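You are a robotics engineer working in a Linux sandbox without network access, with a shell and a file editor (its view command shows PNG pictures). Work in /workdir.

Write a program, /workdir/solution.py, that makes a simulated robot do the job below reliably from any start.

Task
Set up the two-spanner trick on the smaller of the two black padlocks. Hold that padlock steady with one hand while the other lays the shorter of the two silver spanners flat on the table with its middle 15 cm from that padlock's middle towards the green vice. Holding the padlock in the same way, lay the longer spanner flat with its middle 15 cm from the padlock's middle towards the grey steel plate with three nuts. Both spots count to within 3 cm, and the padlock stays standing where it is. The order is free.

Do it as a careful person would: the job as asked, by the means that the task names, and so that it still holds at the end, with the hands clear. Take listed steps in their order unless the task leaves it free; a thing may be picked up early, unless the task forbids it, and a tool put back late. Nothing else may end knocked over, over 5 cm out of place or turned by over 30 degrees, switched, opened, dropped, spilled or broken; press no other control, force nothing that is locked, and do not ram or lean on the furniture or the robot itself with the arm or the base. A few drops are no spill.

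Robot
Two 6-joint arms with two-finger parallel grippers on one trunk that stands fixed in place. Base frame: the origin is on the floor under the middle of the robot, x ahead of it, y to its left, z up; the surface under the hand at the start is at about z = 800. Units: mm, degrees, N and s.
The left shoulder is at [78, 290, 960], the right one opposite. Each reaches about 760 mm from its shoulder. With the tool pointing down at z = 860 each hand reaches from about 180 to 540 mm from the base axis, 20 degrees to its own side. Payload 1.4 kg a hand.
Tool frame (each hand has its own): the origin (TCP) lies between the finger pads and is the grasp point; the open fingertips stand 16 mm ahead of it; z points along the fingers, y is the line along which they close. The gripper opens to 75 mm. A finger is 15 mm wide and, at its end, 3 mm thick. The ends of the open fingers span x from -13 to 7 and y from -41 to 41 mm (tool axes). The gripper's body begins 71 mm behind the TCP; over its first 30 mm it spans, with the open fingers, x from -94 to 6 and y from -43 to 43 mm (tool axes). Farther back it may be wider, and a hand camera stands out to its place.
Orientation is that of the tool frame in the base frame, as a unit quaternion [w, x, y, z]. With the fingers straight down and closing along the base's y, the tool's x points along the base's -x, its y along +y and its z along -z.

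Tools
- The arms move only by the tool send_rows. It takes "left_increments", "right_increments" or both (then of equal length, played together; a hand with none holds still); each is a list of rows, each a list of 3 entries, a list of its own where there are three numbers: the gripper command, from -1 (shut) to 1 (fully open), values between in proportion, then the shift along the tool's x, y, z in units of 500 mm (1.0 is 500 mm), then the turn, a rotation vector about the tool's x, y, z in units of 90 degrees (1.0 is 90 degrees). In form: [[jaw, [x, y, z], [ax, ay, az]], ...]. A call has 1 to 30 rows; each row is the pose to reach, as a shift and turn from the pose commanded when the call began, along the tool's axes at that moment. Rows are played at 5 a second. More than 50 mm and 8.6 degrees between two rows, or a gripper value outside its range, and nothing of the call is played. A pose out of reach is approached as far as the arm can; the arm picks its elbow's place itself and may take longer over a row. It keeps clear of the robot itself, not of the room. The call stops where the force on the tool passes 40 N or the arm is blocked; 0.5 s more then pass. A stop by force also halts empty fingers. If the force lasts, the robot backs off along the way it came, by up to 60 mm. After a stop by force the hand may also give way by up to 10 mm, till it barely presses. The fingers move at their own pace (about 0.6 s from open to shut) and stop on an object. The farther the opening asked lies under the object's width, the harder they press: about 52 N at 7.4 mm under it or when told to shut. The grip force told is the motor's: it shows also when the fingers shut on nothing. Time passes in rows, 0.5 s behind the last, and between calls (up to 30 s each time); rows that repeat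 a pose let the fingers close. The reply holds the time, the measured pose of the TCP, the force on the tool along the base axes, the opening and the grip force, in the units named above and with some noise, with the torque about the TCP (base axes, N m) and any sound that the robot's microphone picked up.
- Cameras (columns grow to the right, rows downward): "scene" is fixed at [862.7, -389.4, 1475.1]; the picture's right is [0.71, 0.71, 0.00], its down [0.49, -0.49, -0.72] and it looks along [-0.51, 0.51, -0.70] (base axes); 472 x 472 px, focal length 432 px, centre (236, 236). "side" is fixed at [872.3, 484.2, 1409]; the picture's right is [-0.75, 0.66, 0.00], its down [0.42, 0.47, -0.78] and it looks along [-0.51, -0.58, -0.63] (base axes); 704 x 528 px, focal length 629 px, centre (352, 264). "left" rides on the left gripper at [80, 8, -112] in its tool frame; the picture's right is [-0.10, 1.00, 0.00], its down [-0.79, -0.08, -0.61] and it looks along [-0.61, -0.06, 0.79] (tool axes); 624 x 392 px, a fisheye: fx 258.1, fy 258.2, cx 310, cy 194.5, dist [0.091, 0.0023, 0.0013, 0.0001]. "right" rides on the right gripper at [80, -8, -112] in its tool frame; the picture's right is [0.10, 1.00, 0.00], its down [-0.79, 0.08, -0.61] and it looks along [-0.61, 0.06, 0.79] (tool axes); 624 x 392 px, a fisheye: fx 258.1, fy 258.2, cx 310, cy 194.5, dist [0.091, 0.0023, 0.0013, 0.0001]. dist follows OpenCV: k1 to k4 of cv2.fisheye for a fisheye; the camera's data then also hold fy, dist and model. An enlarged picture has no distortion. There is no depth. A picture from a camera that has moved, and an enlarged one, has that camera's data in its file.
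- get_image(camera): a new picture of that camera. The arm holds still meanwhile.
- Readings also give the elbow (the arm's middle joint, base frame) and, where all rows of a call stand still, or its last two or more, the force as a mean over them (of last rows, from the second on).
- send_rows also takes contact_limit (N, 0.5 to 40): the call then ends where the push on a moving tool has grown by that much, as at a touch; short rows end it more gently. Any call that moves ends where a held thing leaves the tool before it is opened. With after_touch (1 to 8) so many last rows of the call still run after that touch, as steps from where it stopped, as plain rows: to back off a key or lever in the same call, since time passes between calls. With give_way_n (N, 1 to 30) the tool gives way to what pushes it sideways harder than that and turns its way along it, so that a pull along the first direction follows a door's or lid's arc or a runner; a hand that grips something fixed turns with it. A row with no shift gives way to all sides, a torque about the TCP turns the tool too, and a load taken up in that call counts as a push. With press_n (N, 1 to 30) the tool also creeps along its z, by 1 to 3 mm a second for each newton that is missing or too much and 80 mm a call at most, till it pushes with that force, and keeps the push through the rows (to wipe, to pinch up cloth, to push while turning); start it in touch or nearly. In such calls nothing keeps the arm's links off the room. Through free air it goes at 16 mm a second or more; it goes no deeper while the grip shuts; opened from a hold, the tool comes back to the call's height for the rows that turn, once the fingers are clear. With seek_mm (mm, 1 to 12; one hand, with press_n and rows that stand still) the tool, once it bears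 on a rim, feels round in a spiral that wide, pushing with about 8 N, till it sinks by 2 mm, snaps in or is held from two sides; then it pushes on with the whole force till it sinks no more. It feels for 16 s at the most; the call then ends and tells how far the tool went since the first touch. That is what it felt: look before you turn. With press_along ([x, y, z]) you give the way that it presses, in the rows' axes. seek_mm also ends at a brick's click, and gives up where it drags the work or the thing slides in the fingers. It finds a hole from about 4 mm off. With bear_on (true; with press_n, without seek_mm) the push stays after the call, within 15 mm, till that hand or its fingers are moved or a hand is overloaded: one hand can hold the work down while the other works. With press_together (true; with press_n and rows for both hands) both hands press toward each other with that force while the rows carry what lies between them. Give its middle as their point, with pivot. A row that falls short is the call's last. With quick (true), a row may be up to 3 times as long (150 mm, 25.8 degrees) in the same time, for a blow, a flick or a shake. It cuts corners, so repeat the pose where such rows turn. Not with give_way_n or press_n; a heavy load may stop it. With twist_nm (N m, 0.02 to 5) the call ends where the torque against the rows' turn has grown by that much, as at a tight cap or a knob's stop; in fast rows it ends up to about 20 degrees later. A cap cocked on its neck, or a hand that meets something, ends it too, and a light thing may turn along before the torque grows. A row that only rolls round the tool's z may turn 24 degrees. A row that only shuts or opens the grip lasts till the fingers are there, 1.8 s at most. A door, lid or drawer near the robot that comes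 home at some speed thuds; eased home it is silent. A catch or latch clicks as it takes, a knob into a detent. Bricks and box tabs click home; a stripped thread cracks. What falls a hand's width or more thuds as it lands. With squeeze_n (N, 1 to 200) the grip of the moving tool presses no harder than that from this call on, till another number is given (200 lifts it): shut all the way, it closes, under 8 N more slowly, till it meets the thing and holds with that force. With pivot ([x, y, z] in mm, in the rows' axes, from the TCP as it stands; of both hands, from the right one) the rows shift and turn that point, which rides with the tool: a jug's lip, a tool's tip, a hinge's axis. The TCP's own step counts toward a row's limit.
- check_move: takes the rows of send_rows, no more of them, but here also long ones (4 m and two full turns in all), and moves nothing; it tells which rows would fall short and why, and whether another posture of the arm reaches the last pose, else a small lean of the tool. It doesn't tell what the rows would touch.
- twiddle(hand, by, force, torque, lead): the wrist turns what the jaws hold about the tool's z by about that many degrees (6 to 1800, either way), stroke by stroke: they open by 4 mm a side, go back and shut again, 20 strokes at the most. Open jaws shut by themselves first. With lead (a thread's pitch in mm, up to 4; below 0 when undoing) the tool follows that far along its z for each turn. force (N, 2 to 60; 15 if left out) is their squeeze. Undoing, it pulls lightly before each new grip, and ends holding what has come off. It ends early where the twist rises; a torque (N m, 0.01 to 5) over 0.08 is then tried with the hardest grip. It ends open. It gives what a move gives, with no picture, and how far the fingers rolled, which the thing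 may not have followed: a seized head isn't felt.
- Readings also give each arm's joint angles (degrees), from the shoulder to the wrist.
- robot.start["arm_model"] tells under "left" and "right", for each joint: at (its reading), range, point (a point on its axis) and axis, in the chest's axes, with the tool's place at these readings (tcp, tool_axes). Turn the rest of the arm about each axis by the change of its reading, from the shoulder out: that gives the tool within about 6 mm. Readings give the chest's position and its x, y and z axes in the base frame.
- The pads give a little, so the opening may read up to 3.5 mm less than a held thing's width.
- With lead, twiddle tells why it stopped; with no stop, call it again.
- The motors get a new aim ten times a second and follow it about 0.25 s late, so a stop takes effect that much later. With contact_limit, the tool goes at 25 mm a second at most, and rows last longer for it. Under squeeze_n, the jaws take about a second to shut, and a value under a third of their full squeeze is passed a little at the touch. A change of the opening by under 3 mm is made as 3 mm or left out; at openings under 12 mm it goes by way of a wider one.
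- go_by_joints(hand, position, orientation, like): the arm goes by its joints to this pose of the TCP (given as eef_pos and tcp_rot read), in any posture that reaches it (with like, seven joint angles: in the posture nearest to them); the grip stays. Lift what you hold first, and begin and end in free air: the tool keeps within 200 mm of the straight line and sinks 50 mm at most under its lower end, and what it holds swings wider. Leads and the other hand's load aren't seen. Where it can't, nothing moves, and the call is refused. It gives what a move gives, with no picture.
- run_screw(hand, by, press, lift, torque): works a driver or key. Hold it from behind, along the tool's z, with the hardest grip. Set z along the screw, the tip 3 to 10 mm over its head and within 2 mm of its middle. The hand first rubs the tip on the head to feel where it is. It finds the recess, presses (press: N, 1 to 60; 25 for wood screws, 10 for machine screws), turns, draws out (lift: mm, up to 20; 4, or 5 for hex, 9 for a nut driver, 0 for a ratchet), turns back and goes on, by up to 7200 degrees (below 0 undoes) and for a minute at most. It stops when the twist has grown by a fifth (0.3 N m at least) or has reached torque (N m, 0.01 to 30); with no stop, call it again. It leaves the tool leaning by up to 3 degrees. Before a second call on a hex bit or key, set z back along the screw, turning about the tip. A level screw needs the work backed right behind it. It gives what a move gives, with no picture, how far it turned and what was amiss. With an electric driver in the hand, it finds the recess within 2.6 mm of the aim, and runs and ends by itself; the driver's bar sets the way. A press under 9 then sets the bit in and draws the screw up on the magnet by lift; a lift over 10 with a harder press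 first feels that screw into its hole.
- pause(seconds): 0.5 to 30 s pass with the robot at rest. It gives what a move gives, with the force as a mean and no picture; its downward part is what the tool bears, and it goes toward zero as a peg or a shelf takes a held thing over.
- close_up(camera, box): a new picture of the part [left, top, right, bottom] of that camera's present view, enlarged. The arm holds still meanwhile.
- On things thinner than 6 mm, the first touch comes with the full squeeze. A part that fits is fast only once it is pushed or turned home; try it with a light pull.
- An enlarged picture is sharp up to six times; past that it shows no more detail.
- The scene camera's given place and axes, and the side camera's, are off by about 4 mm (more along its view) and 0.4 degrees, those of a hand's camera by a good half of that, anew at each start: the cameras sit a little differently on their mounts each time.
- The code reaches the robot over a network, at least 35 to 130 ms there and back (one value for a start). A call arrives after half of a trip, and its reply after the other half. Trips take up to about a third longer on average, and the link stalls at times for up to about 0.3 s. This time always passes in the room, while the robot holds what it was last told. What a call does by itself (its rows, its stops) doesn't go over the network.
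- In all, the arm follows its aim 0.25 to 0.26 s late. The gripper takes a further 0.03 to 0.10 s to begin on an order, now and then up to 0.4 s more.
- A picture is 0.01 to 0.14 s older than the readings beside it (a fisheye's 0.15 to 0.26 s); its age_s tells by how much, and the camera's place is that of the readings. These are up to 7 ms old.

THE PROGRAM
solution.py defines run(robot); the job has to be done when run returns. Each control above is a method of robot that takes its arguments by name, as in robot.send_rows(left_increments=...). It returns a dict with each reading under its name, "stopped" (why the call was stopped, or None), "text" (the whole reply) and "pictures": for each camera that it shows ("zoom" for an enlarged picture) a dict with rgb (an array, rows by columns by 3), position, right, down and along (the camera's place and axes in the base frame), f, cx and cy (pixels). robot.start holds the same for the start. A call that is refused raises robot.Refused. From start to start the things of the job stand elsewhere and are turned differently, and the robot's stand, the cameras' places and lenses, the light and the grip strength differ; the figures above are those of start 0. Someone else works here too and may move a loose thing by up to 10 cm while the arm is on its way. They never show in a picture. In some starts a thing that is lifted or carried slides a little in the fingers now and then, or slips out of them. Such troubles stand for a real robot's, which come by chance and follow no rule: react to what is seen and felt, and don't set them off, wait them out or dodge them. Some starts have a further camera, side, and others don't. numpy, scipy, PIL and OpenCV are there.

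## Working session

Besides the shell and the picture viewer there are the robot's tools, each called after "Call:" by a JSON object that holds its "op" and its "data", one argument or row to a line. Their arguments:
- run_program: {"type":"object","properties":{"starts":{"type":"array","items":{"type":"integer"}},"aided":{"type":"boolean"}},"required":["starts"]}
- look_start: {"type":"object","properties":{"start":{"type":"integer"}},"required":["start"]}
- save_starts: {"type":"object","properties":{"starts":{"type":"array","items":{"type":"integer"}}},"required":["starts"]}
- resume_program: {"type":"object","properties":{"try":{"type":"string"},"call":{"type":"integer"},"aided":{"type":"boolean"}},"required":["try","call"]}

Start 0 reads:
time_s: 0.0
left_eef_pos: [299.8, 145.2, 989.7]
left_tcp_rot: [0.001, 0.001, 1.0, -0.004]
left_force: [-1.0, 0.5, 0.0]
left_torque: [-0.01, 0.0, 0.01]
left_finger_gap: 75.0
left_gripper_force: 0.1
left_joint angles: [28.4, 10.8, 0.0, 90.4, 78.4, 89.6, 28.3]
left_elbow: [121.0, 266.9, 1218.9]
right_eef_pos: [301.2, -140.7, 988.9]
right_tcp_rot: [-0.002, -0.002, 1.0, 0.003]
right_force: [0.7, -0.4, -0.9]
right_torque: [0.01, -0.01, -0.02]
right_finger_gap: 75.0
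right_gripper_force: 0.1
right_joint angles: [29.0, 12.0, 0.0, 89.3, 78.8, 89.7, 28.8]
right_elbow: [124.8, -263.8, 1218.1]
chest position: [-0.1, -0.0, 960.0]
chest axes: [[1.0, -0.0002, 0.0], [0.0002, 1.0, 0.0], [0.0, 0.0, 1.0]]
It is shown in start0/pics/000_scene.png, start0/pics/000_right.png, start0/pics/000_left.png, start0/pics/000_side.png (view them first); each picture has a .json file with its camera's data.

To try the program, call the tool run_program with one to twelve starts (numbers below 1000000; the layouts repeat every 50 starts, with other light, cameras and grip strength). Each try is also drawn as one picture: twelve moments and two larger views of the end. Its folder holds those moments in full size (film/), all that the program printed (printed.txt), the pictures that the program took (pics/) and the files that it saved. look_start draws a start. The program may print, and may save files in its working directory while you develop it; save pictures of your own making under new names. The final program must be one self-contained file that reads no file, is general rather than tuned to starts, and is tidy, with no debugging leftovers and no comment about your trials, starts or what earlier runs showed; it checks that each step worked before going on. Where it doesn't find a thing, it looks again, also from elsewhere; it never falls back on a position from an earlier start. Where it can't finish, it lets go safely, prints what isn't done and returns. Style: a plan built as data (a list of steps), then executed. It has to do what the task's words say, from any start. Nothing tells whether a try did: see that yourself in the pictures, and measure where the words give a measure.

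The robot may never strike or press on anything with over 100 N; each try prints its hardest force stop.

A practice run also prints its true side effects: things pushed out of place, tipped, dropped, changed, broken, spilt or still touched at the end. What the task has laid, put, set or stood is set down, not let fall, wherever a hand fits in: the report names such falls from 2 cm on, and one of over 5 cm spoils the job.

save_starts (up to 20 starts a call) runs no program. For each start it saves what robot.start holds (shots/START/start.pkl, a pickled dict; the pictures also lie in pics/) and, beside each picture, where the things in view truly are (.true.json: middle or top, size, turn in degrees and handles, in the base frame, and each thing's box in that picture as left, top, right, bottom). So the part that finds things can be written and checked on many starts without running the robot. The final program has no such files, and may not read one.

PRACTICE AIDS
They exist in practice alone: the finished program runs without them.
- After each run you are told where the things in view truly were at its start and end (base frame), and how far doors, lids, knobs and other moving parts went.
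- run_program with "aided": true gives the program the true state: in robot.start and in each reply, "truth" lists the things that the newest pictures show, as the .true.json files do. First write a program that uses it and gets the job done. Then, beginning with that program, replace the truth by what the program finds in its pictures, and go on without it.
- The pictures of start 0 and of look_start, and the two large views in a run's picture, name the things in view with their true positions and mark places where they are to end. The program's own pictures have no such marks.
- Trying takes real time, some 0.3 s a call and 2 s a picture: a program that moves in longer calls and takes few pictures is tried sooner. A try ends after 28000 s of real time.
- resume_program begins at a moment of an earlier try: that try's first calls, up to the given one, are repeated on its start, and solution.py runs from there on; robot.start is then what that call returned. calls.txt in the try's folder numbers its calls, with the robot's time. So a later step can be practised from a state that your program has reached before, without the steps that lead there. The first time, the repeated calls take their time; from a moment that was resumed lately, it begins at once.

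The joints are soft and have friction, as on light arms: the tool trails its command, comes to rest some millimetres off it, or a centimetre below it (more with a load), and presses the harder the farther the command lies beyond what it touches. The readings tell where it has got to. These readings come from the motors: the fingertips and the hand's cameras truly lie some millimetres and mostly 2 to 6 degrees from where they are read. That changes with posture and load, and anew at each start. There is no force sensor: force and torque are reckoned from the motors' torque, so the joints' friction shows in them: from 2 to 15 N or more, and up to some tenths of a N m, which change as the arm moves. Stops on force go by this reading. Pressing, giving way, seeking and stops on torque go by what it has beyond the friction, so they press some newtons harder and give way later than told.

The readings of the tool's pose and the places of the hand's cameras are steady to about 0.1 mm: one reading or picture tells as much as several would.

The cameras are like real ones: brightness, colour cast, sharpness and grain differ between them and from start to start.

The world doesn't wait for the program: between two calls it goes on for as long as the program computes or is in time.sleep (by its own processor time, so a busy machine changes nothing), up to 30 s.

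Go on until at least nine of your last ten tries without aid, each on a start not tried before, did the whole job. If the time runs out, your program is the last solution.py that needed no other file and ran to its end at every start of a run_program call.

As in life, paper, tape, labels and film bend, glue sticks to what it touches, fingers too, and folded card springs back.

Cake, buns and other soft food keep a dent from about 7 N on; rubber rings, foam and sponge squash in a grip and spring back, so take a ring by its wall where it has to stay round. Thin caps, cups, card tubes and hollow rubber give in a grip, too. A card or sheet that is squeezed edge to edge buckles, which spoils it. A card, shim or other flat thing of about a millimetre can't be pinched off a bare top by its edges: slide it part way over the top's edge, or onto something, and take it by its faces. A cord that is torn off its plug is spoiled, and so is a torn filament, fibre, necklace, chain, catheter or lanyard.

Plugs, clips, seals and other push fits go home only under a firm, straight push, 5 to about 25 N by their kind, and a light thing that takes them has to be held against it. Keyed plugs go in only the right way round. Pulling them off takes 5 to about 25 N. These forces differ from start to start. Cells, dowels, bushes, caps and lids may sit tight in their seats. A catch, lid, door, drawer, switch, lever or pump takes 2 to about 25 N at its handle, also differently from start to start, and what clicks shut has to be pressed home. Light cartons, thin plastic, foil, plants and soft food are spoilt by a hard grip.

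```bash
cd /workdir; ls -laR . | head -50; cat start0/pics/*.json; nproc; python3 -c "import cv2, scipy, numpy; print(cv2.__version__, scipy.__version__, numpy.__version__)"; pip list 2>/dev/null
```

```text
.:
total 16
drwxr-xr-x  4 agent agent 4096 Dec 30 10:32 .
drwxr-xr-x 22 root  root  4096 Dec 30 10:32 ..
drwxr-xr-x  2 agent agent 4096 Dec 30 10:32 pics
drwxr-xr-x  3 agent agent 4096 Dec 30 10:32 start0

./pics:
total 8
drwxr-xr-x 2 agent agent 4096 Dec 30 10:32 .
drwxr-xr-x 4 agent agent 4096 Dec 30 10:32 ..

./start0:
total 12
drwxr-xr-x 3 agent agent 4096 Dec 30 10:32 .
drwxr-xr-x 4 agent agent 4096 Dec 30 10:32 ..
drwxr-xr-x 2 agent agent 4096 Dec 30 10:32 pics

./start0/pics:
total 1712
drwxr-xr-x 2 agent agent   4096 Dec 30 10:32 .
drwxr-xr-x 3 agent agent   4096 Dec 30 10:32 ..
-rw-r--r-- 1 agent agent    272 Jan  1  1970 000_left.json
-rw-r--r-- 1 agent agent 397975 Jan  1  1970 000_left.png
-rw-r--r-- 1 agent agent    270 Jan  1  1970 000_right.json
-rw-r--r-- 1 agent agent 296892 Jan  1  1970 000_right.png
-rw-r--r-- 1 agent agent    196 Jan  1  1970 000_scene.json
-rw-r--r-- 1 agent agent 389901 Jan  1  1970 000_scene.png
-rw-r--r-- 1 agent agent    196 Jan  1  1970 000_side.json
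-rw-r--r-- 1 agent agent 634071 Jan  1  1970 000_side.png
{"position": [219.7, 154.2, 1102.1], "right": [0.0985, 0.9951, -0.0096], "down": [0.7852, -0.0718, 0.6152], "along": [0.6115, -0.0681, -0.7883], "f": 258.1, "cx": 310.0, "cy": 194.5, "fy": 258.2, "dist": [0.091, 0.0023, 0.0013, 0.0001], "model": "fisheye", "age_s": 0.207}{"position": [222.3, -149.5, 1101.2], "right": [-0.102, 0.9947, 0.0037], "down": [0.7879, 0.0785, 0.6107], "along": [0.6072, 0.0652, -0.7919], "f": 258.1, "cx": 310.0, "cy": 194.5, "fy": 258.2, "dist": [0.091, 0.0023, 0.0013, 0.0001], "model": "fisheye", "age_s": 0.218}{"position": [862.7, -389.4, 1475.1], "right": [0.7061, 0.7081, 0.0], "down": [0.4925, -0.4911, -0.7185], "along": [-0.5088, 0.5073, -0.6956], "f": 432.3, "cx": 236.0, "cy": 236.0, "age_s": 0.035}{"position": [872.3, 484.2, 1409.0], "right": [-0.7499, 0.6615, 0.0], "down": [0.4173, 0.4731, -0.7759], "along": [-0.5133, -0.5818, -0.6309], "f": 628.7, "cx": 352.0, "cy": 264.0, "age_s": 0.042}2
4.12.0 1.16.1 2.3.5
```

View /workdir/start0/pics/000_scene.png

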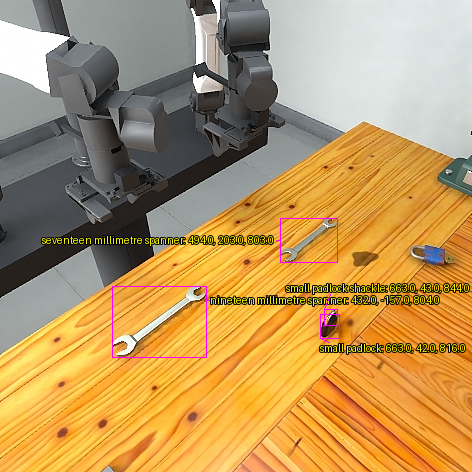

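View /workdir/start0/pics/000_side.png

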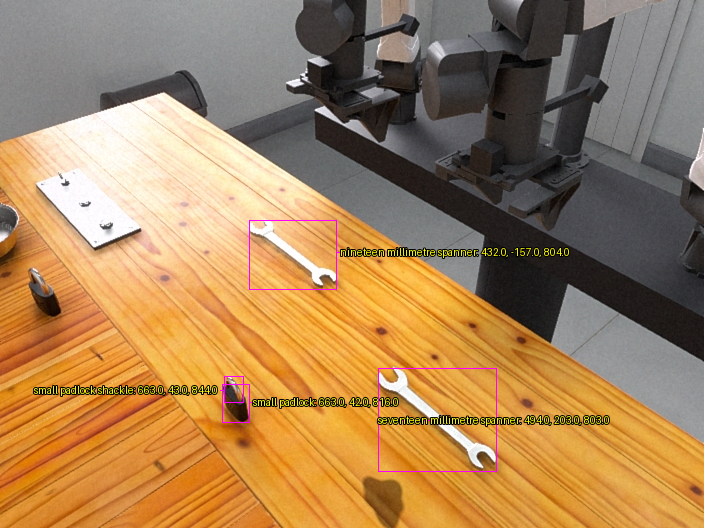

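View /workdir/start0/pics/000_left.png

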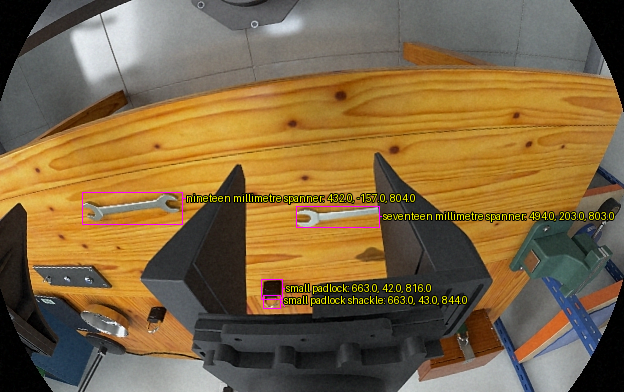

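View /workdir/start0/pics/000_right.png

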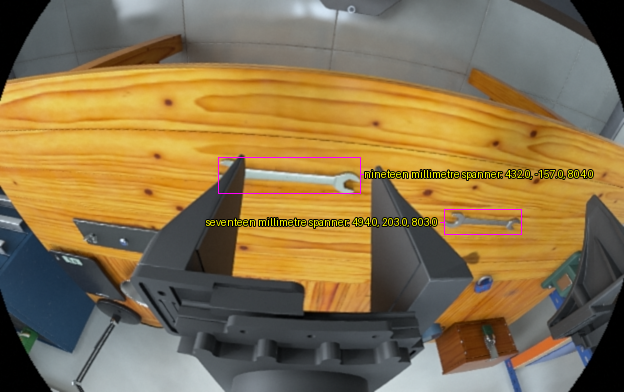

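Call:
{"op": "save_starts", "data": {
  "starts": [0,1,2,3,4,5,6,7,8,9,10,11,12,13,14,15,16,17,18,19]
}}

```text
shots/0: start.pkl, pics/000_scene.true.json, pics/000_right.true.json, pics/000_left.true.json, pics/000_side.true.json
shots/1: start.pkl, pics/000_scene.true.json, pics/000_right.true.json, pics/000_left.true.json, pics/000_side.true.json
shots/2: start.pkl, pics/000_scene.true.json, pics/000_right.true.json, pics/000_left.true.json, pics/000_side.true.json
shots/3: start.pkl, pics/000_scene.true.json, pics/000_right.true.json, pics/000_left.true.json, pics/000_side.true.json
shots/4: start.pkl, pics/000_scene.true.json, pics/000_right.true.json, pics/000_left.true.json, pics/000_side.true.json
shots/5: start.pkl, pics/000_scene.true.json, pics/000_right.true.json, pics/000_left.true.json, pics/000_side.true.json
shots/6: start.pkl, pics/000_scene.true.json, pics/000_right.true.json, pics/000_left.true.json, pics/000_side.true.json
shots/7: start.pkl, pics/000_scene.true.json, pics/000_right.true.json, pics/000_left.true.json, pics/000_side.true.json
shots/8: start.pkl, pics/000_scene.true.json, pics/000_right.true.json, pics/000_left.true.json, pics/000_side.true.json
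shots/9: start.pkl, pics/000_scene.true.json, pics/000_right.true.json, pics/000_left.true.json, pics/000_side.true.json
shots/10: start.pkl, pics/000_scene.true.json, pics/000_right.true.json, pics/000_left.true.json, pics/000_side.true.json
shots/11: start.pkl, pics/000_scene.true.json, pics/000_right.true.json, pics/000_left.true.json, pics/000_side.true.json
shots/12: start.pkl, pics/000_scene.true.json, pics/000_right.true.json, pics/000_left.true.json, pics/000_side.true.json
shots/13: start.pkl, pics/000_scene.true.json, pics/000_right.true.json, pics/000_left.true.json, pics/000_side.true.json
shots/14: start.pkl, pics/000_scene.true.json, pics/000_right.true.json, pics/000_left.true.json, pics/000_side.true.json
shots/15: start.pkl, pics/000_scene.true.json, pics/000_right.true.json, pics/000_left.true.json, pics/000_side.true.json
shots/16: start.pkl, pics/000_scene.true.json, pics/000_right.true.json, pics/000_left.true.json, pics/000_side.true.json
shots/17: start.pkl, pics/000_scene.true.json, pics/000_right.true.json, pics/000_left.true.json, pics/000_side.true.json
shots/18: start.pkl, pics/000_scene.true.json, pics/000_right.true.json, pics/000_left.true.json, pics/000_side.true.json
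shots/19: start.pkl, pics/000_scene.true.json, pics/000_right.true.json, pics/000_left.true.json, pics/000_side.true.json
```

Call:
{"op": "look_start", "data": {
  "start": 1
}}

```text
time_s: 0.0
left_eef_pos: [309.5, 125.2, 989.8]
left_tcp_rot: [0.003, 0.002, 1.0, -0.003]
left_force: [-0.3, 0.4, -0.1]
left_torque: [0.01, -0.02, -0.01]
left_finger_gap: 74.9
left_gripper_force: 0.1
left_joint angles: [30.8, 15.0, 0.0, 85.3, 79.3, 89.9, 30.6]
left_elbow: [136.0, 254.9, 1214.9]
right_eef_pos: [290.3, -164.8, 1032.1]
right_tcp_rot: [0.003, 0.001, 1.0, 0.005]
right_force: [-0.5, -0.5, 0.2]
right_torque: [0.01, -0.04, 0.02]
right_finger_gap: 74.9
right_gripper_force: 0.1
right_joint angles: [26.0, 7.9, 0.0, 84.1, 87.4, 89.6, 26.1]
right_elbow: [110.9, -275.0, 1220.9]
chest position: [-0.1, 0.1, 959.9]
chest axes: [[1.0, -0.0002, 0.0], [0.0002, 1.0, 0.0], [0.0, 0.0, 1.0]]
pictures: runs/002_start1/pics/000_scene.png, runs/002_start1/pics/000_right.png, runs/002_start1/pics/000_left.png, runs/002_start1/pics/000_side.png
```

Call:
{"op": "save_starts", "data": {
  "starts": [20,21,22,23,24,25,26,27,28,29,30,31,32,33,34,35,36,37,38,39]
}}

```text
shots/20: start.pkl, pics/000_scene.true.json, pics/000_right.true.json, pics/000_left.true.json, pics/000_side.true.json
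shots/21: start.pkl, pics/000_scene.true.json, pics/000_right.true.json, pics/000_left.true.json, pics/000_side.true.json
shots/22: start.pkl, pics/000_scene.true.json, pics/000_right.true.json, pics/000_left.true.json, pics/000_side.true.json
shots/23: start.pkl, pics/000_scene.true.json, pics/000_right.true.json, pics/000_left.true.json, pics/000_side.true.json
shots/24: start.pkl, pics/000_scene.true.json, pics/000_right.true.json, pics/000_left.true.json, pics/000_side.true.json
shots/25: start.pkl, pics/000_scene.true.json, pics/000_right.true.json, pics/000_left.true.json, pics/000_side.true.json
shots/26: start.pkl, pics/000_scene.true.json, pics/000_right.true.json, pics/000_left.true.json, pics/000_side.true.json
shots/27: start.pkl, pics/000_scene.true.json, pics/000_right.true.json, pics/000_left.true.json, pics/000_side.true.json
shots/28: start.pkl, pics/000_scene.true.json, pics/000_right.true.json, pics/000_left.true.json, pics/000_side.true.json
shots/29: start.pkl, pics/000_scene.true.json, pics/000_right.true.json, pics/000_left.true.json, pics/000_side.true.json
shots/30: start.pkl, pics/000_scene.true.json, pics/000_right.true.json, pics/000_left.true.json, pics/000_side.true.json
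shots/31: start.pkl, pics/000_scene.true.json, pics/000_right.true.json, pics/000_left.true.json, pics/000_side.true.json
shots/32: start.pkl, pics/000_scene.true.json, pics/000_right.true.json, pics/000_left.true.json, pics/000_side.true.json
shots/33: start.pkl, pics/000_scene.true.json, pics/000_right.true.json, pics/000_left.true.json, pics/000_side.true.json
shots/34: start.pkl, pics/000_scene.true.json, pics/000_right.true.json, pics/000_left.true.json, pics/000_side.true.json
shots/35: start.pkl, pics/000_scene.true.json, pics/000_right.true.json, pics/000_left.true.json, pics/000_side.true.json
shots/36: start.pkl, pics/000_scene.true.json, pics/000_right.true.json, pics/000_left.true.json, pics/000_side.true.json
shots/37: start.pkl, pics/000_scene.true.json, pics/000_right.true.json, pics/000_left.true.json, pics/000_side.true.json
shots/38: start.pkl, pics/000_scene.true.json, pics/000_right.true.json, pics/000_left.true.json, pics/000_side.true.json
shots/39: start.pkl, pics/000_scene.true.json, pics/000_right.true.json, pics/000_left.true.json, pics/000_side.true.json
```

```bash
cd /workdir; cat shots/0/pics/*.true.json; echo; python3 -c "
import pickle
d=pickle.load(open('shots/0/start.pkl','rb'))
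for k,v in d.items():
    if k=='pictures':
        for c,p in v.items(): print(c,{a:(b if a!='rgb' else b.shape) for a,b in p.items()})
    else: print(k,repr(v))
"
```

```text
{"time_s": 0.0, "things": [{"name": "small padlock", "centre": [663.0, 42.0, 816.0], "size": [38.0, 15.0, 33.0], "yaw": -90.0, "tilt": 0, "foot_top_z": [800.0, 833.0], "box": [261, 279, 282, 299]}, {"name": "seventeen millimetre spanner", "centre": [494.0, 203.0, 803.0], "size": [176.0, 35.0, 7.0], "yaw": -90.0, "tilt": 0, "foot_top_z": [800.0, 807.0], "box": [296, 206, 379, 227]}, {"name": "wooden table top", "top": [725.0, -50.0, 800.0], "size": [1520.0, 830.0], "yaw": -90.0}, {"name": "nineteen millimetre spanner", "centre": [432.0, -157.0, 804.0], "size": [202.0, 40.0, 8.0], "yaw": -90.0, "tilt": 0, "foot_top_z": [800.0, 808.0], "box": [82, 192, 182, 224]}, {"name": "small padlock shackle", "centre": [663.0, 43.0, 844.0], "handles": [[663.0, 42.0, 854.0]], "moves": "slides", "axis": [0.0, 0.0, 1.0], "now": 0.1, "shut_open": [0.0, 8.0], "box": [263, 295, 280, 308]}]}{"time_s": 0.0, "things": [{"name": "small padlock", "centre": [663.0, 42.0, 816.0], "size": [38.0, 15.0, 33.0], "yaw": -90.0, "tilt": 0, "foot_top_z": [800.0, 833.0]}, {"name": "seventeen millimetre spanner", "centre": [494.0, 203.0, 803.0], "size": [176.0, 35.0, 7.0], "yaw": -90.0, "tilt": 0, "foot_top_z": [800.0, 807.0], "box": [444, 209, 521, 234]}, {"name": "wooden table top", "top": [725.0, -50.0, 800.0], "size": [1520.0, 830.0], "yaw": -90.0}, {"name": "nineteen millimetre spanner", "centre": [432.0, -157.0, 804.0], "size": [202.0, 40.0, 8.0], "yaw": -90.0, "tilt": 0, "foot_top_z": [800.0, 808.0], "box": [218, 157, 360, 193]}, {"name": "small padlock shackle", "centre": [663.0, 43.0, 844.0], "handles": [[663.0, 42.0, 854.0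]], "moves": "slides", "axis": [0.0, 0.0, 1.0], "now": 0.1, "shut_open": [0.0, 8.0]}]}{"time_s": 0.0, "things": [{"name": "small padlock", "centre": [663.0, 42.0, 816.0], "size": [38.0, 15.0, 33.0], "yaw": -90.0, "tilt": 0, "foot_top_z": [800.0, 833.0], "box": [320, 314, 339, 338]}, {"name": "seventeen millimetre spanner", "centre": [494.0, 203.0, 803.0], "size": [176.0, 35.0, 7.0], "yaw": -90.0, "tilt": 0, "foot_top_z": [800.0, 807.0], "box": [280, 218, 337, 262]}, {"name": "wooden table top", "top": [725.0, -50.0, 800.0], "size": [1520.0, 830.0], "yaw": -90.0}, {"name": "nineteen millimetre spanner", "centre": [432.0, -157.0, 804.0], "size": [202.0, 40.0, 8.0], "yaw": -90.0, "tilt": 0, "foot_top_z": [800.0, 808.0], "box": [112, 286, 206, 357]}, {"name": "small padlock shackle", "centre": [663.0, 43.0, 844.0], "handles": [[663.0, 42.0, 854.0]], "moves": "slides", "axis": [0.0, 0.0, 1.0], "now": 0.1, "shut_open": [0.0, 8.0], "box": [324, 309, 337, 325]}]}{"time_s": 0.0, "things": [{"name": "small padlock", "centre": [663.0, 42.0, 816.0], "size": [38.0, 15.0, 33.0], "yaw": -90.0, "tilt": 0, "foot_top_z": [800.0, 833.0], "box": [222, 384, 249, 422]}, {"name": "seventeen millimetre spanner", "centre": [494.0, 203.0, 803.0], "size": [176.0, 35.0, 7.0], "yaw": -90.0, "tilt": 0, "foot_top_z": [800.0, 807.0], "box": [378, 368, 496, 471]}, {"name": "wooden table top", "top": [725.0, -50.0, 800.0], "size": [1520.0, 830.0], "yaw": -90.0}, {"name": "nineteen millimetre spanner", "centre": [432.0, -157.0, 804.0], "size": [202.0, 40.0, 8.0], "yaw": -90.0, "tilt": 0, "foot_top_z": [800.0, 808.0], "box": [249, 220, 336, 289]}, {"name": "small padlock shackle", "centre": [663.0, 43.0, 844.0], "handles": [[663.0, 42.0, 854.0]], "moves": "slides", "axis": [0.0, 0.0, 1.0], "now": 0.1, "shut_open":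 [0.0, 8.0], "box": [224, 376, 243, 402]}]}
stopped None
text 'time_s: 0.0\nleft_eef_pos: [299.8, 145.2, 989.7]\nleft_tcp_rot: [0.001, 0.001, 1.0, -0.004]\nleft_force: [-1.0, 0.5, 0.0]\nleft_torque: [-0.01, 0.0, 0.01]\nleft_finger_gap: 75.0\nleft_gripper_force: 0.1\nleft_joint angles: [28.4, 10.8, 0.0, 90.4, 78.4, 89.6, 28.3]\nleft_elbow: [121.0, 266.9, 1218.9]\nright_eef_pos: [301.2, -140.7, 988.9]\nright_tcp_rot: [-0.002, -0.002, 1.0, 0.003]\nright_force: [0.7, -0.4, -0.9]\nright_torque: [0.01, -0.01, -0.02]\nright_finger_gap: 75.0\nright_gripper_force: 0.1\nright_joint angles: [29.0, 12.0, 0.0, 89.3, 78.8, 89.7, 28.8]\nright_elbow: [124.8, -263.8, 1218.1]\nchest position: [-0.1, -0.0, 960.0]\nchest axes: [[1.0, -0.0002, 0.0], [0.0002, 1.0, 0.0], [0.0, 0.0, 1.0]]'
time_s 0.0
left_eef_pos [299.8, 145.2, 989.7]
left_tcp_rot [0.001, 0.001, 1.0, -0.004]
left_force [-1.0, 0.5, 0.0]
left_torque [-0.01, 0.0, 0.01]
left_finger_gap 75.0
left_gripper_force 0.1
left_joint angles [28.4, 10.8, 0.0, 90.4, 78.4, 89.6, 28.3]
left_elbow [121.0, 266.9, 1218.9]
right_eef_pos [301.2, -140.7, 988.9]
right_tcp_rot [-0.002, -0.002, 1.0, 0.003]
right_force [0.7, -0.4, -0.9]
right_torque [0.01, -0.01, -0.02]
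right_finger_gap 75.0
right_gripper_force 0.1
right_joint angles [29.0, 12.0, 0.0, 89.3, 78.8, 89.7, 28.8]
right_elbow [124.8, -263.8, 1218.1]
chest position [-0.1, -0.0, 960.0]
chest axes [[1.0, -0.0002, 0.0], [0.0002, 1.0, 0.0], [0.0, 0.0, 1.0]]
scene {'position': array([ 862.7, -389.4, 1475.1]), 'right': array([0.7061, 0.7081, 0.    ]), 'down': array([ 0.4925, -0.4911, -0.7185]), 'along': array([-0.5088,  0.5073, -0.6956]), 'f': 432.3, 'cx': 236.0, 'cy': 236.0, 'age_s': 0.035, 'rgb': (472, 472, 3)}
right {'position': array([ 222.3, -149.5, 1101.2]), 'right': array([-0.102 ,  0.9947,  0.0037]), 'down': array([0.7879, 0.0785, 0.6107]), 'along': array([ 0.6072,  0.0652, -0.7919]), 'f': 258.1, 'cx': 310.0, 'cy': 194.5, 'fy': 258.2, 'dist': array([0.091 , 0.0023, 0.0013, 0.0001]), 'model': 'fisheye', 'age_s': 0.218, 'rgb': (392, 624, 3)}
left {'position': array([ 219.7,  154.2, 1102.1]), 'right': array([ 0.0985,  0.9951, -0.0096]), 'down': array([ 0.7852, -0.0718,  0.6152]), 'along': array([ 0.6115, -0.0681, -0.7883]), 'f': 258.1, 'cx': 310.0, 'cy': 194.5, 'fy': 258.2, 'dist': array([0.091 , 0.0023, 0.0013, 0.0001]), 'model': 'fisheye', 'age_s': 0.207, 'rgb': (392, 624, 3)}
side {'position': array([ 872.3,  484.2, 1409. ]), 'right': array([-0.7499,  0.6615,  0.    ]), 'down': array([ 0.4173,  0.4731, -0.7759]), 'along': array([-0.5133, -0.5818, -0.6309]), 'f': 628.7, 'cx': 352.0, 'cy': 264.0, 'age_s': 0.042, 'rgb': (528, 704, 3)}
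arm_model {'left': {'at': [28.38, 10.85, 0.0, 90.44, 78.37, 89.6, 28.3], 'range': [[-148.0, 173.0], [-88.0, 118.0], [0.0, 0.0], [2.0, 175.0], [-88.0, 88.0], [2.0, 178.0], [-118.0, 118.0]], 'point': [[60.0, 300.0, -40.9], [77.6, 290.5, 0.0], [77.6, 290.5, 0.0], [121.3, 266.9, 259.3], [343.0, 147.1, 270.2], [378.2, 128.1, 196.4], [343.5, 146.6, 160.9]], 'axis': [[0.0, 0.0, -1.0], [0.4753, 0.8798, 0.0], [0.0, 0.0, 0.0], [0.4753, 0.8798, 0.0], [0.4753, 0.8798, 0.0], [0.8798, -0.4753, 0.006], [-0.002, 0.009, 1.0]], 'slides': [False, False, False, False, False, False, False], 'tcp': [299.7, 145.4, 29.8], 'tool_axes': [[-1.0, 0.0015, -0.002], [0.0015, 1.0, -0.009], [0.002, -0.009, -1.0]]}, 'right': {'at': [29.05, 11.98, 0.0, 89.29, 78.75, 89.68, 28.8], 'range': [[-148.0, 173.0], [-88.0, 118.0], [0.0, 0.0], [2.0, 175.0], [-88.0, 88.0], [2.0, 178.0], [-118.0, 118.0]], 'point': [[60.0, -300.0, -40.9], [77.5, -290.3, 0.0], [77.5, -290.3, 0.0], [125.4, -263.7, 258.2], [345.7, -141.3, 269.2], [380.2, -122.2, 195.2], [345.6, -141.2, 159.9]], 'axis': [[0.0, 0.0, 1.0], [-0.4855, 0.8742, 0.0], [0.0, 0.0, 0.0], [-0.4855, 0.8742, 0.0], [-0.4855, 0.8742, 0.0], [-0.8742, -0.4855, 0.0005], [-0.0032, 0.0047, -1.0]], 'slides': [False, False, False, False, False, False, False], 'tcp': [301.2, -140.7, 29.0], 'tool_axes': [[-1.0, -0.0042, 0.0031], [-0.0042, 1.0, 0.0047], [-0.0032, 0.0047, -1.0]]}}
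```

Call:
{"op": "save_starts", "data": {
  "starts": [40,41,42,43,44,45,46,47,48,49]
}}

```text
shots/40: start.pkl, pics/000_scene.true.json, pics/000_right.true.json, pics/000_left.true.json, pics/000_side.true.json
shots/41: start.pkl, pics/000_scene.true.json, pics/000_right.true.json, pics/000_left.true.json, pics/000_side.true.json
shots/42: start.pkl, pics/000_scene.true.json, pics/000_right.true.json, pics/000_left.true.json, pics/000_side.true.json
shots/43: start.pkl, pics/000_scene.true.json, pics/000_right.true.json, pics/000_left.true.json, pics/000_side.true.json
shots/44: start.pkl, pics/000_scene.true.json, pics/000_right.true.json, pics/000_left.true.json, pics/000_side.true.json
shots/45: start.pkl, pics/000_scene.true.json, pics/000_right.true.json, pics/000_left.true.json, pics/000_side.true.json
shots/46: start.pkl, pics/000_scene.true.json, pics/000_right.true.json, pics/000_left.true.json, pics/000_side.true.json
shots/47: start.pkl, pics/000_scene.true.json, pics/000_right.true.json, pics/000_left.true.json, pics/000_side.true.json
shots/48: start.pkl, pics/000_scene.true.json, pics/000_right.true.json, pics/000_left.true.json, pics/000_side.true.json
shots/49: start.pkl, pics/000_scene.true.json, pics/000_right.true.json, pics/000_left.true.json, pics/000_side.true.json
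```

```bash
cd /workdir; mkdir -p dev; cat > dev/common.py <<'E'
import pickle, json, glob, numpy as np, cv2
def load(s):
    return pickle.load(open(f'/workdir/shots/{s}/start.pkl','rb'))
def truth(s):
    T={}
    for f in glob.glob(f'/workdir/shots/{s}/pics/*.true.json'):
        for t in json.load(open(f))['things']:
            T[t['name']]=t
    return T
E
cd dev; python3 -c "
from common import *
import os
for s in range(50):
    if not os.path.exists(f'/workdir/shots/{s}'): continue
    d=load(s);T=truth(s)
    print(s,list(d['pictures']),d['left_eef_pos'],d['right_eef_pos'])
    for n,t in T.items():
        if 'shackle' in n: continue
        print('    ',n,t.get('centre',t.get('top')),t['size'],t['yaw'])
"
```

```text
0 ['scene', 'right', 'left', 'side'] [299.8, 145.2, 989.7] [301.2, -140.7, 988.9]
     small padlock [663.0, 42.0, 816.0] [38.0, 15.0, 33.0] -90.0
     seventeen millimetre spanner [494.0, 203.0, 803.0] [176.0, 35.0, 7.0] -90.0
     wooden table top [725.0, -50.0, 800.0] [1520.0, 830.0] -90.0
     nineteen millimetre spanner [432.0, -157.0, 804.0] [202.0, 40.0, 8.0] -90.0
1 ['scene', 'right', 'left', 'side'] [309.5, 125.2, 989.8] [290.3, -164.8, 1032.1]
     small padlock [497.0, -29.0, 816.0] [38.0, 15.0, 33.0] -90.0
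     seventeen millimetre spanner [317.0, 68.0, 803.0] [176.0, 35.0, 7.0] -90.0
     wooden table top [675.0, -150.0, 800.0] [1520.0, 830.0] -90.0
     nineteen millimetre spanner [374.0, -176.0, 804.0] [202.0, 40.0, 8.0] -90.0
     blue padlock [662.0, 242.0, 809.0] [45.0, 18.0, 39.0] -65.0
     blue padlock key [681.0, 250.0, 809.0] [22.0, 2.0, 43.0] -65.0
2 ['scene', 'right', 'left', 'side'] [271.3, 31.9, 990.4] [327.0, -219.8, 989.6]
     small padlock [414.0, -148.0, 816.0] [38.0, 15.0, 33.0] -90.0
     seventeen millimetre spanner [211.0, 191.0, 803.0] [176.0, 35.0, 7.0] -90.0
     wooden table top [625.0, -50.0, 800.0] [1520.0, 830.0] -90.0
     nineteen millimetre spanner [306.0, -224.0, 804.0] [202.0, 40.0, 8.0] -90.0
     large lock nut [520.0, -405.0, 813.0] [22.0, 19.0, 10.0] -90.0
     small lock nut [520.0, -490.0, 812.0] [20.0, 17.0, 8.0] -90.0
     big padlock [663.0, -285.0, 819.0] [50.0, 21.0, 37.0] -82.0
     wing nut [520.0, -575.0, 818.0] [39.0, 13.0, 20.0] -90.0
3 ['scene', 'right', 'left', 'side'] [254.0, 98.1, 1017.6] [323.6, -225.3, 989.2]
     small padlock [457.0, -45.0, 816.0] [38.0, 15.0, 33.0] -90.0
     seventeen millimetre spanner [313.0, 112.0, 803.0] [176.0, 35.0, 7.0] -90.0
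     wooden table top [625.0, -50.0, 800.0] [1520.0, 830.0] -90.0
     nineteen millimetre spanner [292.0, -224.0, 804.0] [202.0, 40.0, 8.0] -90.0
     large lock nut [520.0, -405.0, 813.0] [22.0, 19.0, 10.0] -90.0
     small lock nut [520.0, -490.0, 812.0] [20.0, 17.0, 8.0] -90.0
     big padlock [663.0, -285.0, 819.0] [50.0, 21.0, 37.0] -82.0
     wing nut [520.0, -575.0, 818.0] [39.0, 13.0, 20.0] -90.0
4 ['scene', 'right', 'left', 'side'] [312.9, 120.1, 989.6] [259.9, -462.0, 987.1]
     small padlock [428.0, -55.0, 816.0] [38.0, 15.0, 33.0] -90.0
     seventeen millimetre spanner [280.0, 298.0, 803.0] [176.0, 35.0, 7.0] -90.0
     wooden table top [675.0, -100.0, 800.0] [1520.0, 830.0] -90.0
     nineteen millimetre spanner [335.0, -137.0, 804.0] [202.0, 40.0, 8.0] -90.0
     large lock nut [570.0, -455.0, 813.0] [22.0, 19.0, 10.0] -90.0
     small lock nut [570.0, -540.0, 812.0] [20.0, 17.0, 8.0] -90.0
     wing nut [570.0, -625.0, 818.0] [39.0, 13.0, 20.0] -90.0
     blue padlock [662.0, 292.0, 809.0] [45.0, 18.0, 39.0] -65.0
5 ['scene', 'right', 'left', 'side'] [309.2, 122.2, 990.0] [305.4, -131.7, 989.2]
     small padlock [577.0, -28.0, 816.0] [38.0, 15.0, 33.0] -90.0
     seventeen millimetre spanner [534.0, 323.0, 803.0] [176.0, 35.0, 7.0] -90.0
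     wooden table top [675.0, -100.0, 800.0] [1520.0, 830.0] -90.0
     nineteen millimetre spanner [537.0, -109.0, 804.0] [202.0, 40.0, 8.0] -90.0
     blue padlock [662.0, 292.0, 809.0] [45.0, 18.0, 39.0] -65.0
6 ['scene', 'right', 'left', 'side'] [267.6, 59.2, 990.5] [327.3, -219.2, 989.3]
     small padlock [459.0, -124.0, 816.0] [38.0, 15.0, 33.0] -90.0
     seventeen millimetre spanner [466.0, 203.0, 803.0] [176.0, 35.0, 7.0] -90.0
     wooden table top [675.0, -50.0, 800.0] [1520.0, 830.0] -90.0
     nineteen millimetre spanner [349.0, -157.0, 804.0] [202.0, 40.0, 8.0] -90.0
     large lock nut [570.0, -405.0, 813.0] [22.0, 19.0, 10.0] -90.0
     small lock nut [570.0, -490.0, 812.0] [20.0, 17.0, 8.0] -90.0
     big padlock [713.0, -285.0, 819.0] [50.0, 21.0, 37.0] -82.0
7 ['scene', 'right', 'left', 'side'] [273.2, 22.5, 990.3] [265.7, -289.1, 1016.5]
     small padlock [576.0, -208.0, 816.0] [38.0, 15.0, 33.0] -90.0
     seventeen millimetre spanner [345.0, 8.0, 803.0] [176.0, 35.0, 7.0] -90.0
     wooden table top [725.0, -150.0, 800.0] [1520.0, 830.0] -90.0
     nineteen millimetre spanner [467.0, -414.0, 804.0] [202.0, 40.0, 8.0] -90.0
8 ['scene', 'right', 'left', 'side'] [270.8, -20.4, 989.7] [245.2, -372.1, 1009.4]
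     small padlock [458.0, -288.0, 816.0] [38.0, 15.0, 33.0] -90.0
     seventeen millimetre spanner [367.0, -85.0, 803.0] [176.0, 35.0, 7.0] -90.0
     wooden table top [675.0, -150.0, 800.0] [1520.0, 830.0] -90.0
     nineteen millimetre spanner [318.0, -475.0, 804.0] [202.0, 40.0, 8.0] -90.0
     large lock nut [570.0, -505.0, 813.0] [22.0, 19.0, 10.0] -90.0
     small lock nut [570.0, -590.0, 812.0] [20.0, 17.0, 8.0] -90.0
9 ['scene', 'right', 'left', 'side'] [329.1, 214.9, 988.6] [266.1, -54.4, 989.5]
     small padlock [445.0, 37.0, 816.0] [38.0, 15.0, 33.0] -90.0
     seventeen millimetre spanner [309.0, 319.0, 803.0] [176.0, 35.0, 7.0] -90.0
     wooden table top [625.0, -50.0, 800.0] [1520.0, 830.0] -90.0
     nineteen millimetre spanner [291.0, -72.0, 804.0] [202.0, 40.0, 8.0] -90.0
     blue padlock [612.0, 342.0, 809.0] [45.0, 18.0, 39.0] -65.0
10 ['scene', 'right', 'left', 'side'] [308.4, 130.5, 990.7] [262.0, -74.6, 989.9]
     small padlock [467.0, 38.0, 816.0] [38.0, 15.0, 33.0] -90.0
     seventeen millimetre spanner [372.0, 132.0, 803.0] [176.0, 35.0, 7.0] -90.0
     wooden table top [625.0, -50.0, 800.0] [1520.0, 830.0] -90.0
     nineteen millimetre spanner [333.0, -124.0, 804.0] [202.0, 40.0, 8.0] -90.0
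     blue padlock [612.0, 342.0, 809.0] [45.0, 18.0, 39.0] -65.0
11 ['scene', 'right', 'left', 'side'] [265.1, 457.0, 988.0] [249.3, -107.3, 1031.3]
     small padlock [593.0, 4.0, 816.0] [38.0, 15.0, 33.0] -90.0
     seventeen millimetre spanner [433.0, 129.0, 803.0] [176.0, 35.0, 7.0] -90.0
     wooden table top [675.0, -100.0, 800.0] [1520.0, 830.0] -90.0
     nineteen millimetre spanner [406.0, -187.0, 804.0] [202.0, 40.0, 8.0] -90.0Traceback (most recent call last):
  File "<string>", line 10, in <module>
    print('    ',n,t.get('centre',t.get('top')),t['size'],t['yaw'])
                                                ~^^^^^^^^
KeyError: 'size'
```

```bash
cd /workdir/dev; python3 -c "
from common import *
import os
other={}
for s in range(50):
    d=load(s);T=truth(s)
    tb=np.array(T['wooden table top']['top'])
    g=lambda n:(T[n]['centre'][:2],T[n]['yaw']) if n in T else None
    print(s,len(d['pictures']),tb[:2],T['wooden table top']['yaw'],g('small padlock'),g('seventeen millimetre spanner'),g('nineteen millimetre spanner'))
    for n,t in T.items():
        if n.startswith('small padl') or 'metre spanner' in n or 'table' in n: continue
        other.setdefault(n,set()).add((tuple(np.array(t.get('centre',t.get('top')))-tb*[1,1,0]),tuple(t.get('size',[])),t.get('yaw')))
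for n,v in other.items(): print(n,[([float(x) for x in a],b,c) for a,b,c in v])
for s in range(0,50,5):
    d=load(s)
    print({k:(np.round(p['position']).tolist(),p['f'],p['rgb'].shape) for k,p in d['pictures'].items()})
"
python3 - <<'E'
import sys; sys.path.insert(0,'/workdir/dev')
from common import *
for cam,cols,sz in (('scene',5,(380,380)),('side',4,(480,360))):
  for k in range(2):
    ims=[]
    for s in range(k*20,k*20+20):
        d=load(s)
        im=d['pictures'][cam]['rgb'][:,:,::-1].copy() if cam in d['pictures'] else np.zeros((10,10,3),np.uint8)
        im=cv2.resize(im,sz,interpolation=cv2.INTER_AREA); cv2.putText(im,str(s),(5,20),0,.7,(0,0,255),2); ims.append(im)
    cv2.imwrite(f'/workdir/dev/m_{cam}{k}.jpg',np.vstack([np.hstack(ims[i:i+cols]) for i in range(0,20,cols)]))
E
```

```text
0 4 [725. -50.] -90.0 ([663.0, 42.0], -90.0) ([494.0, 203.0], -90.0) ([432.0, -157.0], -90.0)
1 4 [ 675. -150.] -90.0 ([497.0, -29.0], -90.0) ([317.0, 68.0], -90.0) ([374.0, -176.0], -90.0)
2 4 [625. -50.] -90.0 ([414.0, -148.0], -90.0) ([211.0, 191.0], -90.0) ([306.0, -224.0], -90.0)
3 4 [625. -50.] -90.0 ([457.0, -45.0], -90.0) ([313.0, 112.0], -90.0) ([292.0, -224.0], -90.0)
4 4 [ 675. -100.] -90.0 ([428.0, -55.0], -90.0) ([280.0, 298.0], -90.0) ([335.0, -137.0], -90.0)
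5 4 [ 675. -100.] -90.0 ([577.0, -28.0], -90.0) ([534.0, 323.0], -90.0) ([537.0, -109.0], -90.0)
6 4 [675. -50.] -90.0 ([459.0, -124.0], -90.0) ([466.0, 203.0], -90.0) ([349.0, -157.0], -90.0)
7 4 [ 725. -150.] -90.0 ([576.0, -208.0], -90.0) ([345.0, 8.0], -90.0) ([467.0, -414.0], -90.0)
8 4 [ 675. -150.] -90.0 ([458.0, -288.0], -90.0) ([367.0, -85.0], -90.0) ([318.0, -475.0], -90.0)
9 4 [625. -50.] -90.0 ([445.0, 37.0], -90.0) ([309.0, 319.0], -90.0) ([291.0, -72.0], -90.0)
10 4 [625. -50.] -90.0 ([467.0, 38.0], -90.0) ([372.0, 132.0], -90.0) ([333.0, -124.0], -90.0)
11 4 [ 675. -100.] -90.0 ([593.0, 4.0], -90.0) ([433.0, 129.0], -90.0) ([406.0, -187.0], -90.0)
12 4 [ 675. -150.] -90.0 ([553.0, -273.0], -90.0) ([425.0, 204.0], -90.0) ([436.0, -283.0], -90.0)
13 4 [ 725. -100.] -90.0 ([609.0, -69.0], -90.0) ([414.0, 132.0], -90.0) ([426.0, -314.0], -90.0)
14 4 [ 625. -100.] -90.0 ([573.0, -10.0], -90.0) ([424.0, 78.0], -90.0) ([443.0, -152.0], -90.0)
15 4 [ 625. -150.] -90.0 ([605.0, -79.0], -90.0) ([484.0, 168.0], -90.0) ([489.0, -281.0], -90.0)
16 4 [ 675. -150.] -90.0 ([440.0, 73.0], -90.0) ([378.0, 137.0], -90.0) ([359.0, -341.0], -90.0)
17 4 [ 725. -150.] -90.0 ([651.0, -51.0], -90.0) ([593.0, 242.0], -90.0) ([579.0, -124.0], -90.0)
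18 4 [725. -50.] -90.0 ([502.0, 37.0], -90.0) ([438.0, 71.0], -90.0) ([385.0, -146.0], -90.0)
19 4 [ 675. -100.] -90.0 ([414.0, -109.0], -90.0) ([361.0, -24.0], -90.0) ([299.0, -489.0], -90.0)
20 4 [ 625. -150.] -90.0 ([623.0, -78.0], -90.0) ([366.0, 29.0], -90.0) ([423.0, -305.0], -90.0)
21 4 [ 725. -100.] -90.0 ([659.0, -4.0], -90.0) ([497.0, 310.0], -90.0) ([615.0, -106.0], -90.0)
22 4 [ 675. -100.] -90.0 ([444.0, -96.0], -90.0) ([401.0, 116.0], -90.0) ([263.0, -358.0], -90.0)
23 4 [ 675. -100.] -90.0 ([544.0, 6.0], -90.0) ([302.0, 194.0], -90.0) ([406.0, -169.0], -90.0)
24 4 [ 725. -100.] -90.0 ([577.0, -59.0], -90.0) ([507.0, 79.0], -90.0) ([458.0, -210.0], -90.0)
25 4 [ 675. -150.] -90.0 ([487.0, -72.0], -90.0) ([537.0, 199.0], -90.0) ([318.0, -188.0], -90.0)
26 4 [ 675. -150.] -90.0 ([382.0, -72.0], -90.0) ([274.0, 253.0], -90.0) ([360.0, -351.0], -90.0)
27 4 [ 675. -100.] -90.0 ([643.0, -5.0], -90.0) ([398.0, 148.0], -90.0) ([309.0, -362.0], -90.0)
28 4 [ 675. -100.] -90.0 ([550.0, 13.0], -90.0) ([503.0, 301.0], -90.0) ([338.0, -224.0], -90.0)
29 4 [ 625. -100.] -90.0 ([447.0, -24.0], -90.0) ([292.0, 153.0], -90.0) ([381.0, -164.0], -90.0)
30 4 [ 675. -150.] -90.0 ([415.0, -193.0], -90.0) ([308.0, -16.0], -90.0) ([328.0, -420.0], -90.0)
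31 4 [ 725. -100.] -90.0 ([701.0, 14.0], -90.0) ([453.0, 205.0], -90.0) ([492.0, -96.0], -90.0)
32 4 [ 725. -150.] -90.0 ([613.0, -99.0], -90.0) ([313.0, 63.0], -90.0) ([406.0, -408.0], -90.0)
33 4 [ 675. -100.] -90.0 ([505.0, 34.0], -90.0) ([376.0, 145.0], -90.0) ([394.0, -162.0], -90.0)
34 4 [ 725. -100.] -90.0 ([679.0, -4.0], -90.0) ([526.0, 55.0], -90.0) ([504.0, -215.0], -90.0)
35 4 [ 675. -150.] -90.0 ([505.0, -12.0], -90.0) ([374.0, 25.0], -90.0) ([321.0, -313.0], -90.0)
36 4 [ 675. -100.] -90.0 ([603.0, -31.0], -90.0) ([411.0, 159.0], -90.0) ([495.0, -426.0], -90.0)
37 4 [ 725. -150.] -90.0 ([486.0, -15.0], -90.0) ([386.0, 232.0], -90.0) ([394.0, -261.0], -90.0)
38 4 [725. -50.] -90.0 ([602.0, -98.0], -90.0) ([375.0, 215.0], -90.0) ([536.0, -262.0], -90.0)
39 4 [ 675. -100.] -90.0 ([617.0, -22.0], -90.0) ([496.0, 104.0], -90.0) ([349.0, -187.0], -90.0)
40 4 [ 675. -100.] -90.0 ([472.0, 60.0], -90.0) ([288.0, 68.0], -90.0) ([320.0, -137.0], -90.0)
41 4 [ 625. -100.] -90.0 ([620.0, -13.0], -90.0) ([312.0, 90.0], -90.0) ([501.0, -114.0], -90.0)
42 4 [ 625. -150.] -90.0 ([543.0, -52.0], -90.0) ([437.0, 191.0], -90.0) ([407.0, -197.0], -90.0)
43 4 [ 725. -100.] -90.0 ([498.0, -113.0], -90.0) ([357.0, 72.0], -90.0) ([457.0, -187.0], -90.0)
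44 4 [ 675. -150.] -90.0 ([613.0, -79.0], -90.0) ([378.0, 87.0], -90.0) ([418.0, -524.0], -90.0)
45 4 [ 675. -100.] -90.0 ([609.0, -14.0], -90.0) ([392.0, 55.0], -90.0) ([492.0, -141.0], -90.0)
46 4 [ 675. -150.] -90.0 ([568.0, -216.0], -90.0) ([352.0, 41.0], -90.0) ([278.0, -350.0], -90.0)
47 4 [ 725. -100.] -90.0 ([593.0, -87.0], -90.0) ([507.0, 143.0], -90.0) ([439.0, -272.0], -90.0)
48 4 [ 675. -100.] -90.0 ([495.0, -130.0], -90.0) ([273.0, 104.0], -90.0) ([396.0, -535.0], -90.0)
49 4 [ 625. -100.] -90.0 ([349.0, 3.0], -90.0) ([317.0, 237.0], -90.0) ([335.0, -279.0], -90.0)
blue padlock shackle [([-43.0, 379.0, 809.0], (), None)]
blue padlock [([-13.0, 392.0, 809.0], (45.0, 18.0, 39.0), -65.0)]
blue padlock key [([6.0, 400.0, 809.0], (22.0, 2.0, 43.0), -65.0)]
large lock nut [([-105.0, -355.0, 813.0], (22.0, 19.0, 10.0), -90.0)]
small lock nut [([-105.0, -440.0, 812.0], (20.0, 17.0, 8.0), -90.0)]
big padlock [([38.0, -235.0, 819.0], (50.0, 21.0, 37.0), -82.0)]
wing nut [([-105.0, -525.0, 818.0], (39.0, 13.0, 20.0), -90.0)]
big padlock shackle [([38.0, -234.0, 852.0], (), None), ([37.0, -234.0, 852.0], (), None)]
vice jaw [([-55.0, 770.0, 870.0], (), None)]
{'scene': ([863.0, -389.0, 1475.0], 432.3, (472, 472, 3)), 'right': ([222.0, -150.0, 1101.0], 258.1, (392, 624, 3)), 'left': ([220.0, 154.0, 1102.0], 258.1, (392, 624, 3)), 'side': ([872.0, 484.0, 1409.0], 628.7, (528, 704, 3))}
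{'scene': ([812.0, -380.0, 1512.0], 534.2, (472, 472, 3)), 'right': ([226.0, -141.0, 1102.0], 258.1, (392, 624, 3)), 'left': ([230.0, 131.0, 1103.0], 258.1, (392, 624, 3)), 'side': ([178.0, 1061.0, 1574.0], 725.3, (528, 704, 3))}
{'scene': ([519.0, -598.0, 1367.0], 540.5, (472, 472, 3)), 'right': ([183.0, -83.0, 1102.0], 258.1, (392, 624, 3)), 'left': ([227.0, 138.0, 1102.0], 258.1, (392, 624, 3)), 'side': ([897.0, -13.0, 1408.0], 725.3, (528, 704, 3))}
{'scene': ([583.0, 731.0, 1803.0], 648.4, (472, 472, 3)), 'right': ([208.0, -177.0, 1134.0], 258.1, (392, 624, 3)), 'left': ([184.0, 78.0, 1102.0], 258.1, (392, 624, 3)), 'side': ([902.0, -375.0, 1551.0], 640.7, (528, 704, 3))}
{'scene': ([820.0, 196.0, 1556.0], 485.5, (472, 472, 3)), 'right': ([249.0, -227.0, 1101.0], 258.1, (392, 624, 3)), 'left': ([185.0, 71.0, 1103.0], 258.1, (392, 624, 3)), 'side': ([719.0, -580.0, 1556.0], 655.0, (528, 704, 3))}
{'scene': ([605.0, 620.0, 1446.0], 531.2, (472, 472, 3)), 'right': ([212.0, -170.0, 1127.0], 258.1, (392, 624, 3)), 'left': ([179.0, 95.0, 1102.0], 258.1, (392, 624, 3)), 'side': ([998.0, -35.0, 1446.0], 725.3, (528, 704, 3))}
{'scene': ([965.0, -67.0, 1350.0], 497.5, (472, 472, 3)), 'right': ([207.0, -430.0, 1100.0], 258.1, (392, 624, 3)), 'left': ([193.0, -4.0, 1104.0], 258.1, (392, 624, 3)), 'side': ([836.0, -1061.0, 1515.0], 725.3, (528, 704, 3))}
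{'scene': ([896.0, -16.0, 1507.0], 521.8, (472, 472, 3)), 'right': ([247.0, -228.0, 1101.0], 258.1, (392, 624, 3)), 'left': ([187.0, 66.0, 1102.0], 258.1, (392, 624, 3)), 'side': ([997.0, -614.0, 1750.0], 725.3, (528, 704, 3))}
{'scene': ([797.0, 191.0, 1516.0], 574.6, (472, 472, 3)), 'right': ([223.0, -148.0, 1101.0], 258.1, (392, 624, 3)), 'left': ([209.0, 175.0, 1102.0], 258.1, (392, 624, 3)), 'side': ([832.0, -611.0, 1759.0], 725.3, (528, 704, 3))}
{'scene': ([894.0, -304.0, 1496.0], 580.0, (472, 472, 3)), 'right': ([168.0, -124.0, 1136.0], 258.1, (392, 624, 3)), 'left': ([231.0, 129.0, 1102.0], 258.1, (392, 624, 3)), 'side': ([342.0, -615.0, 1496.0], 702.2, (528, 704, 3))}
```

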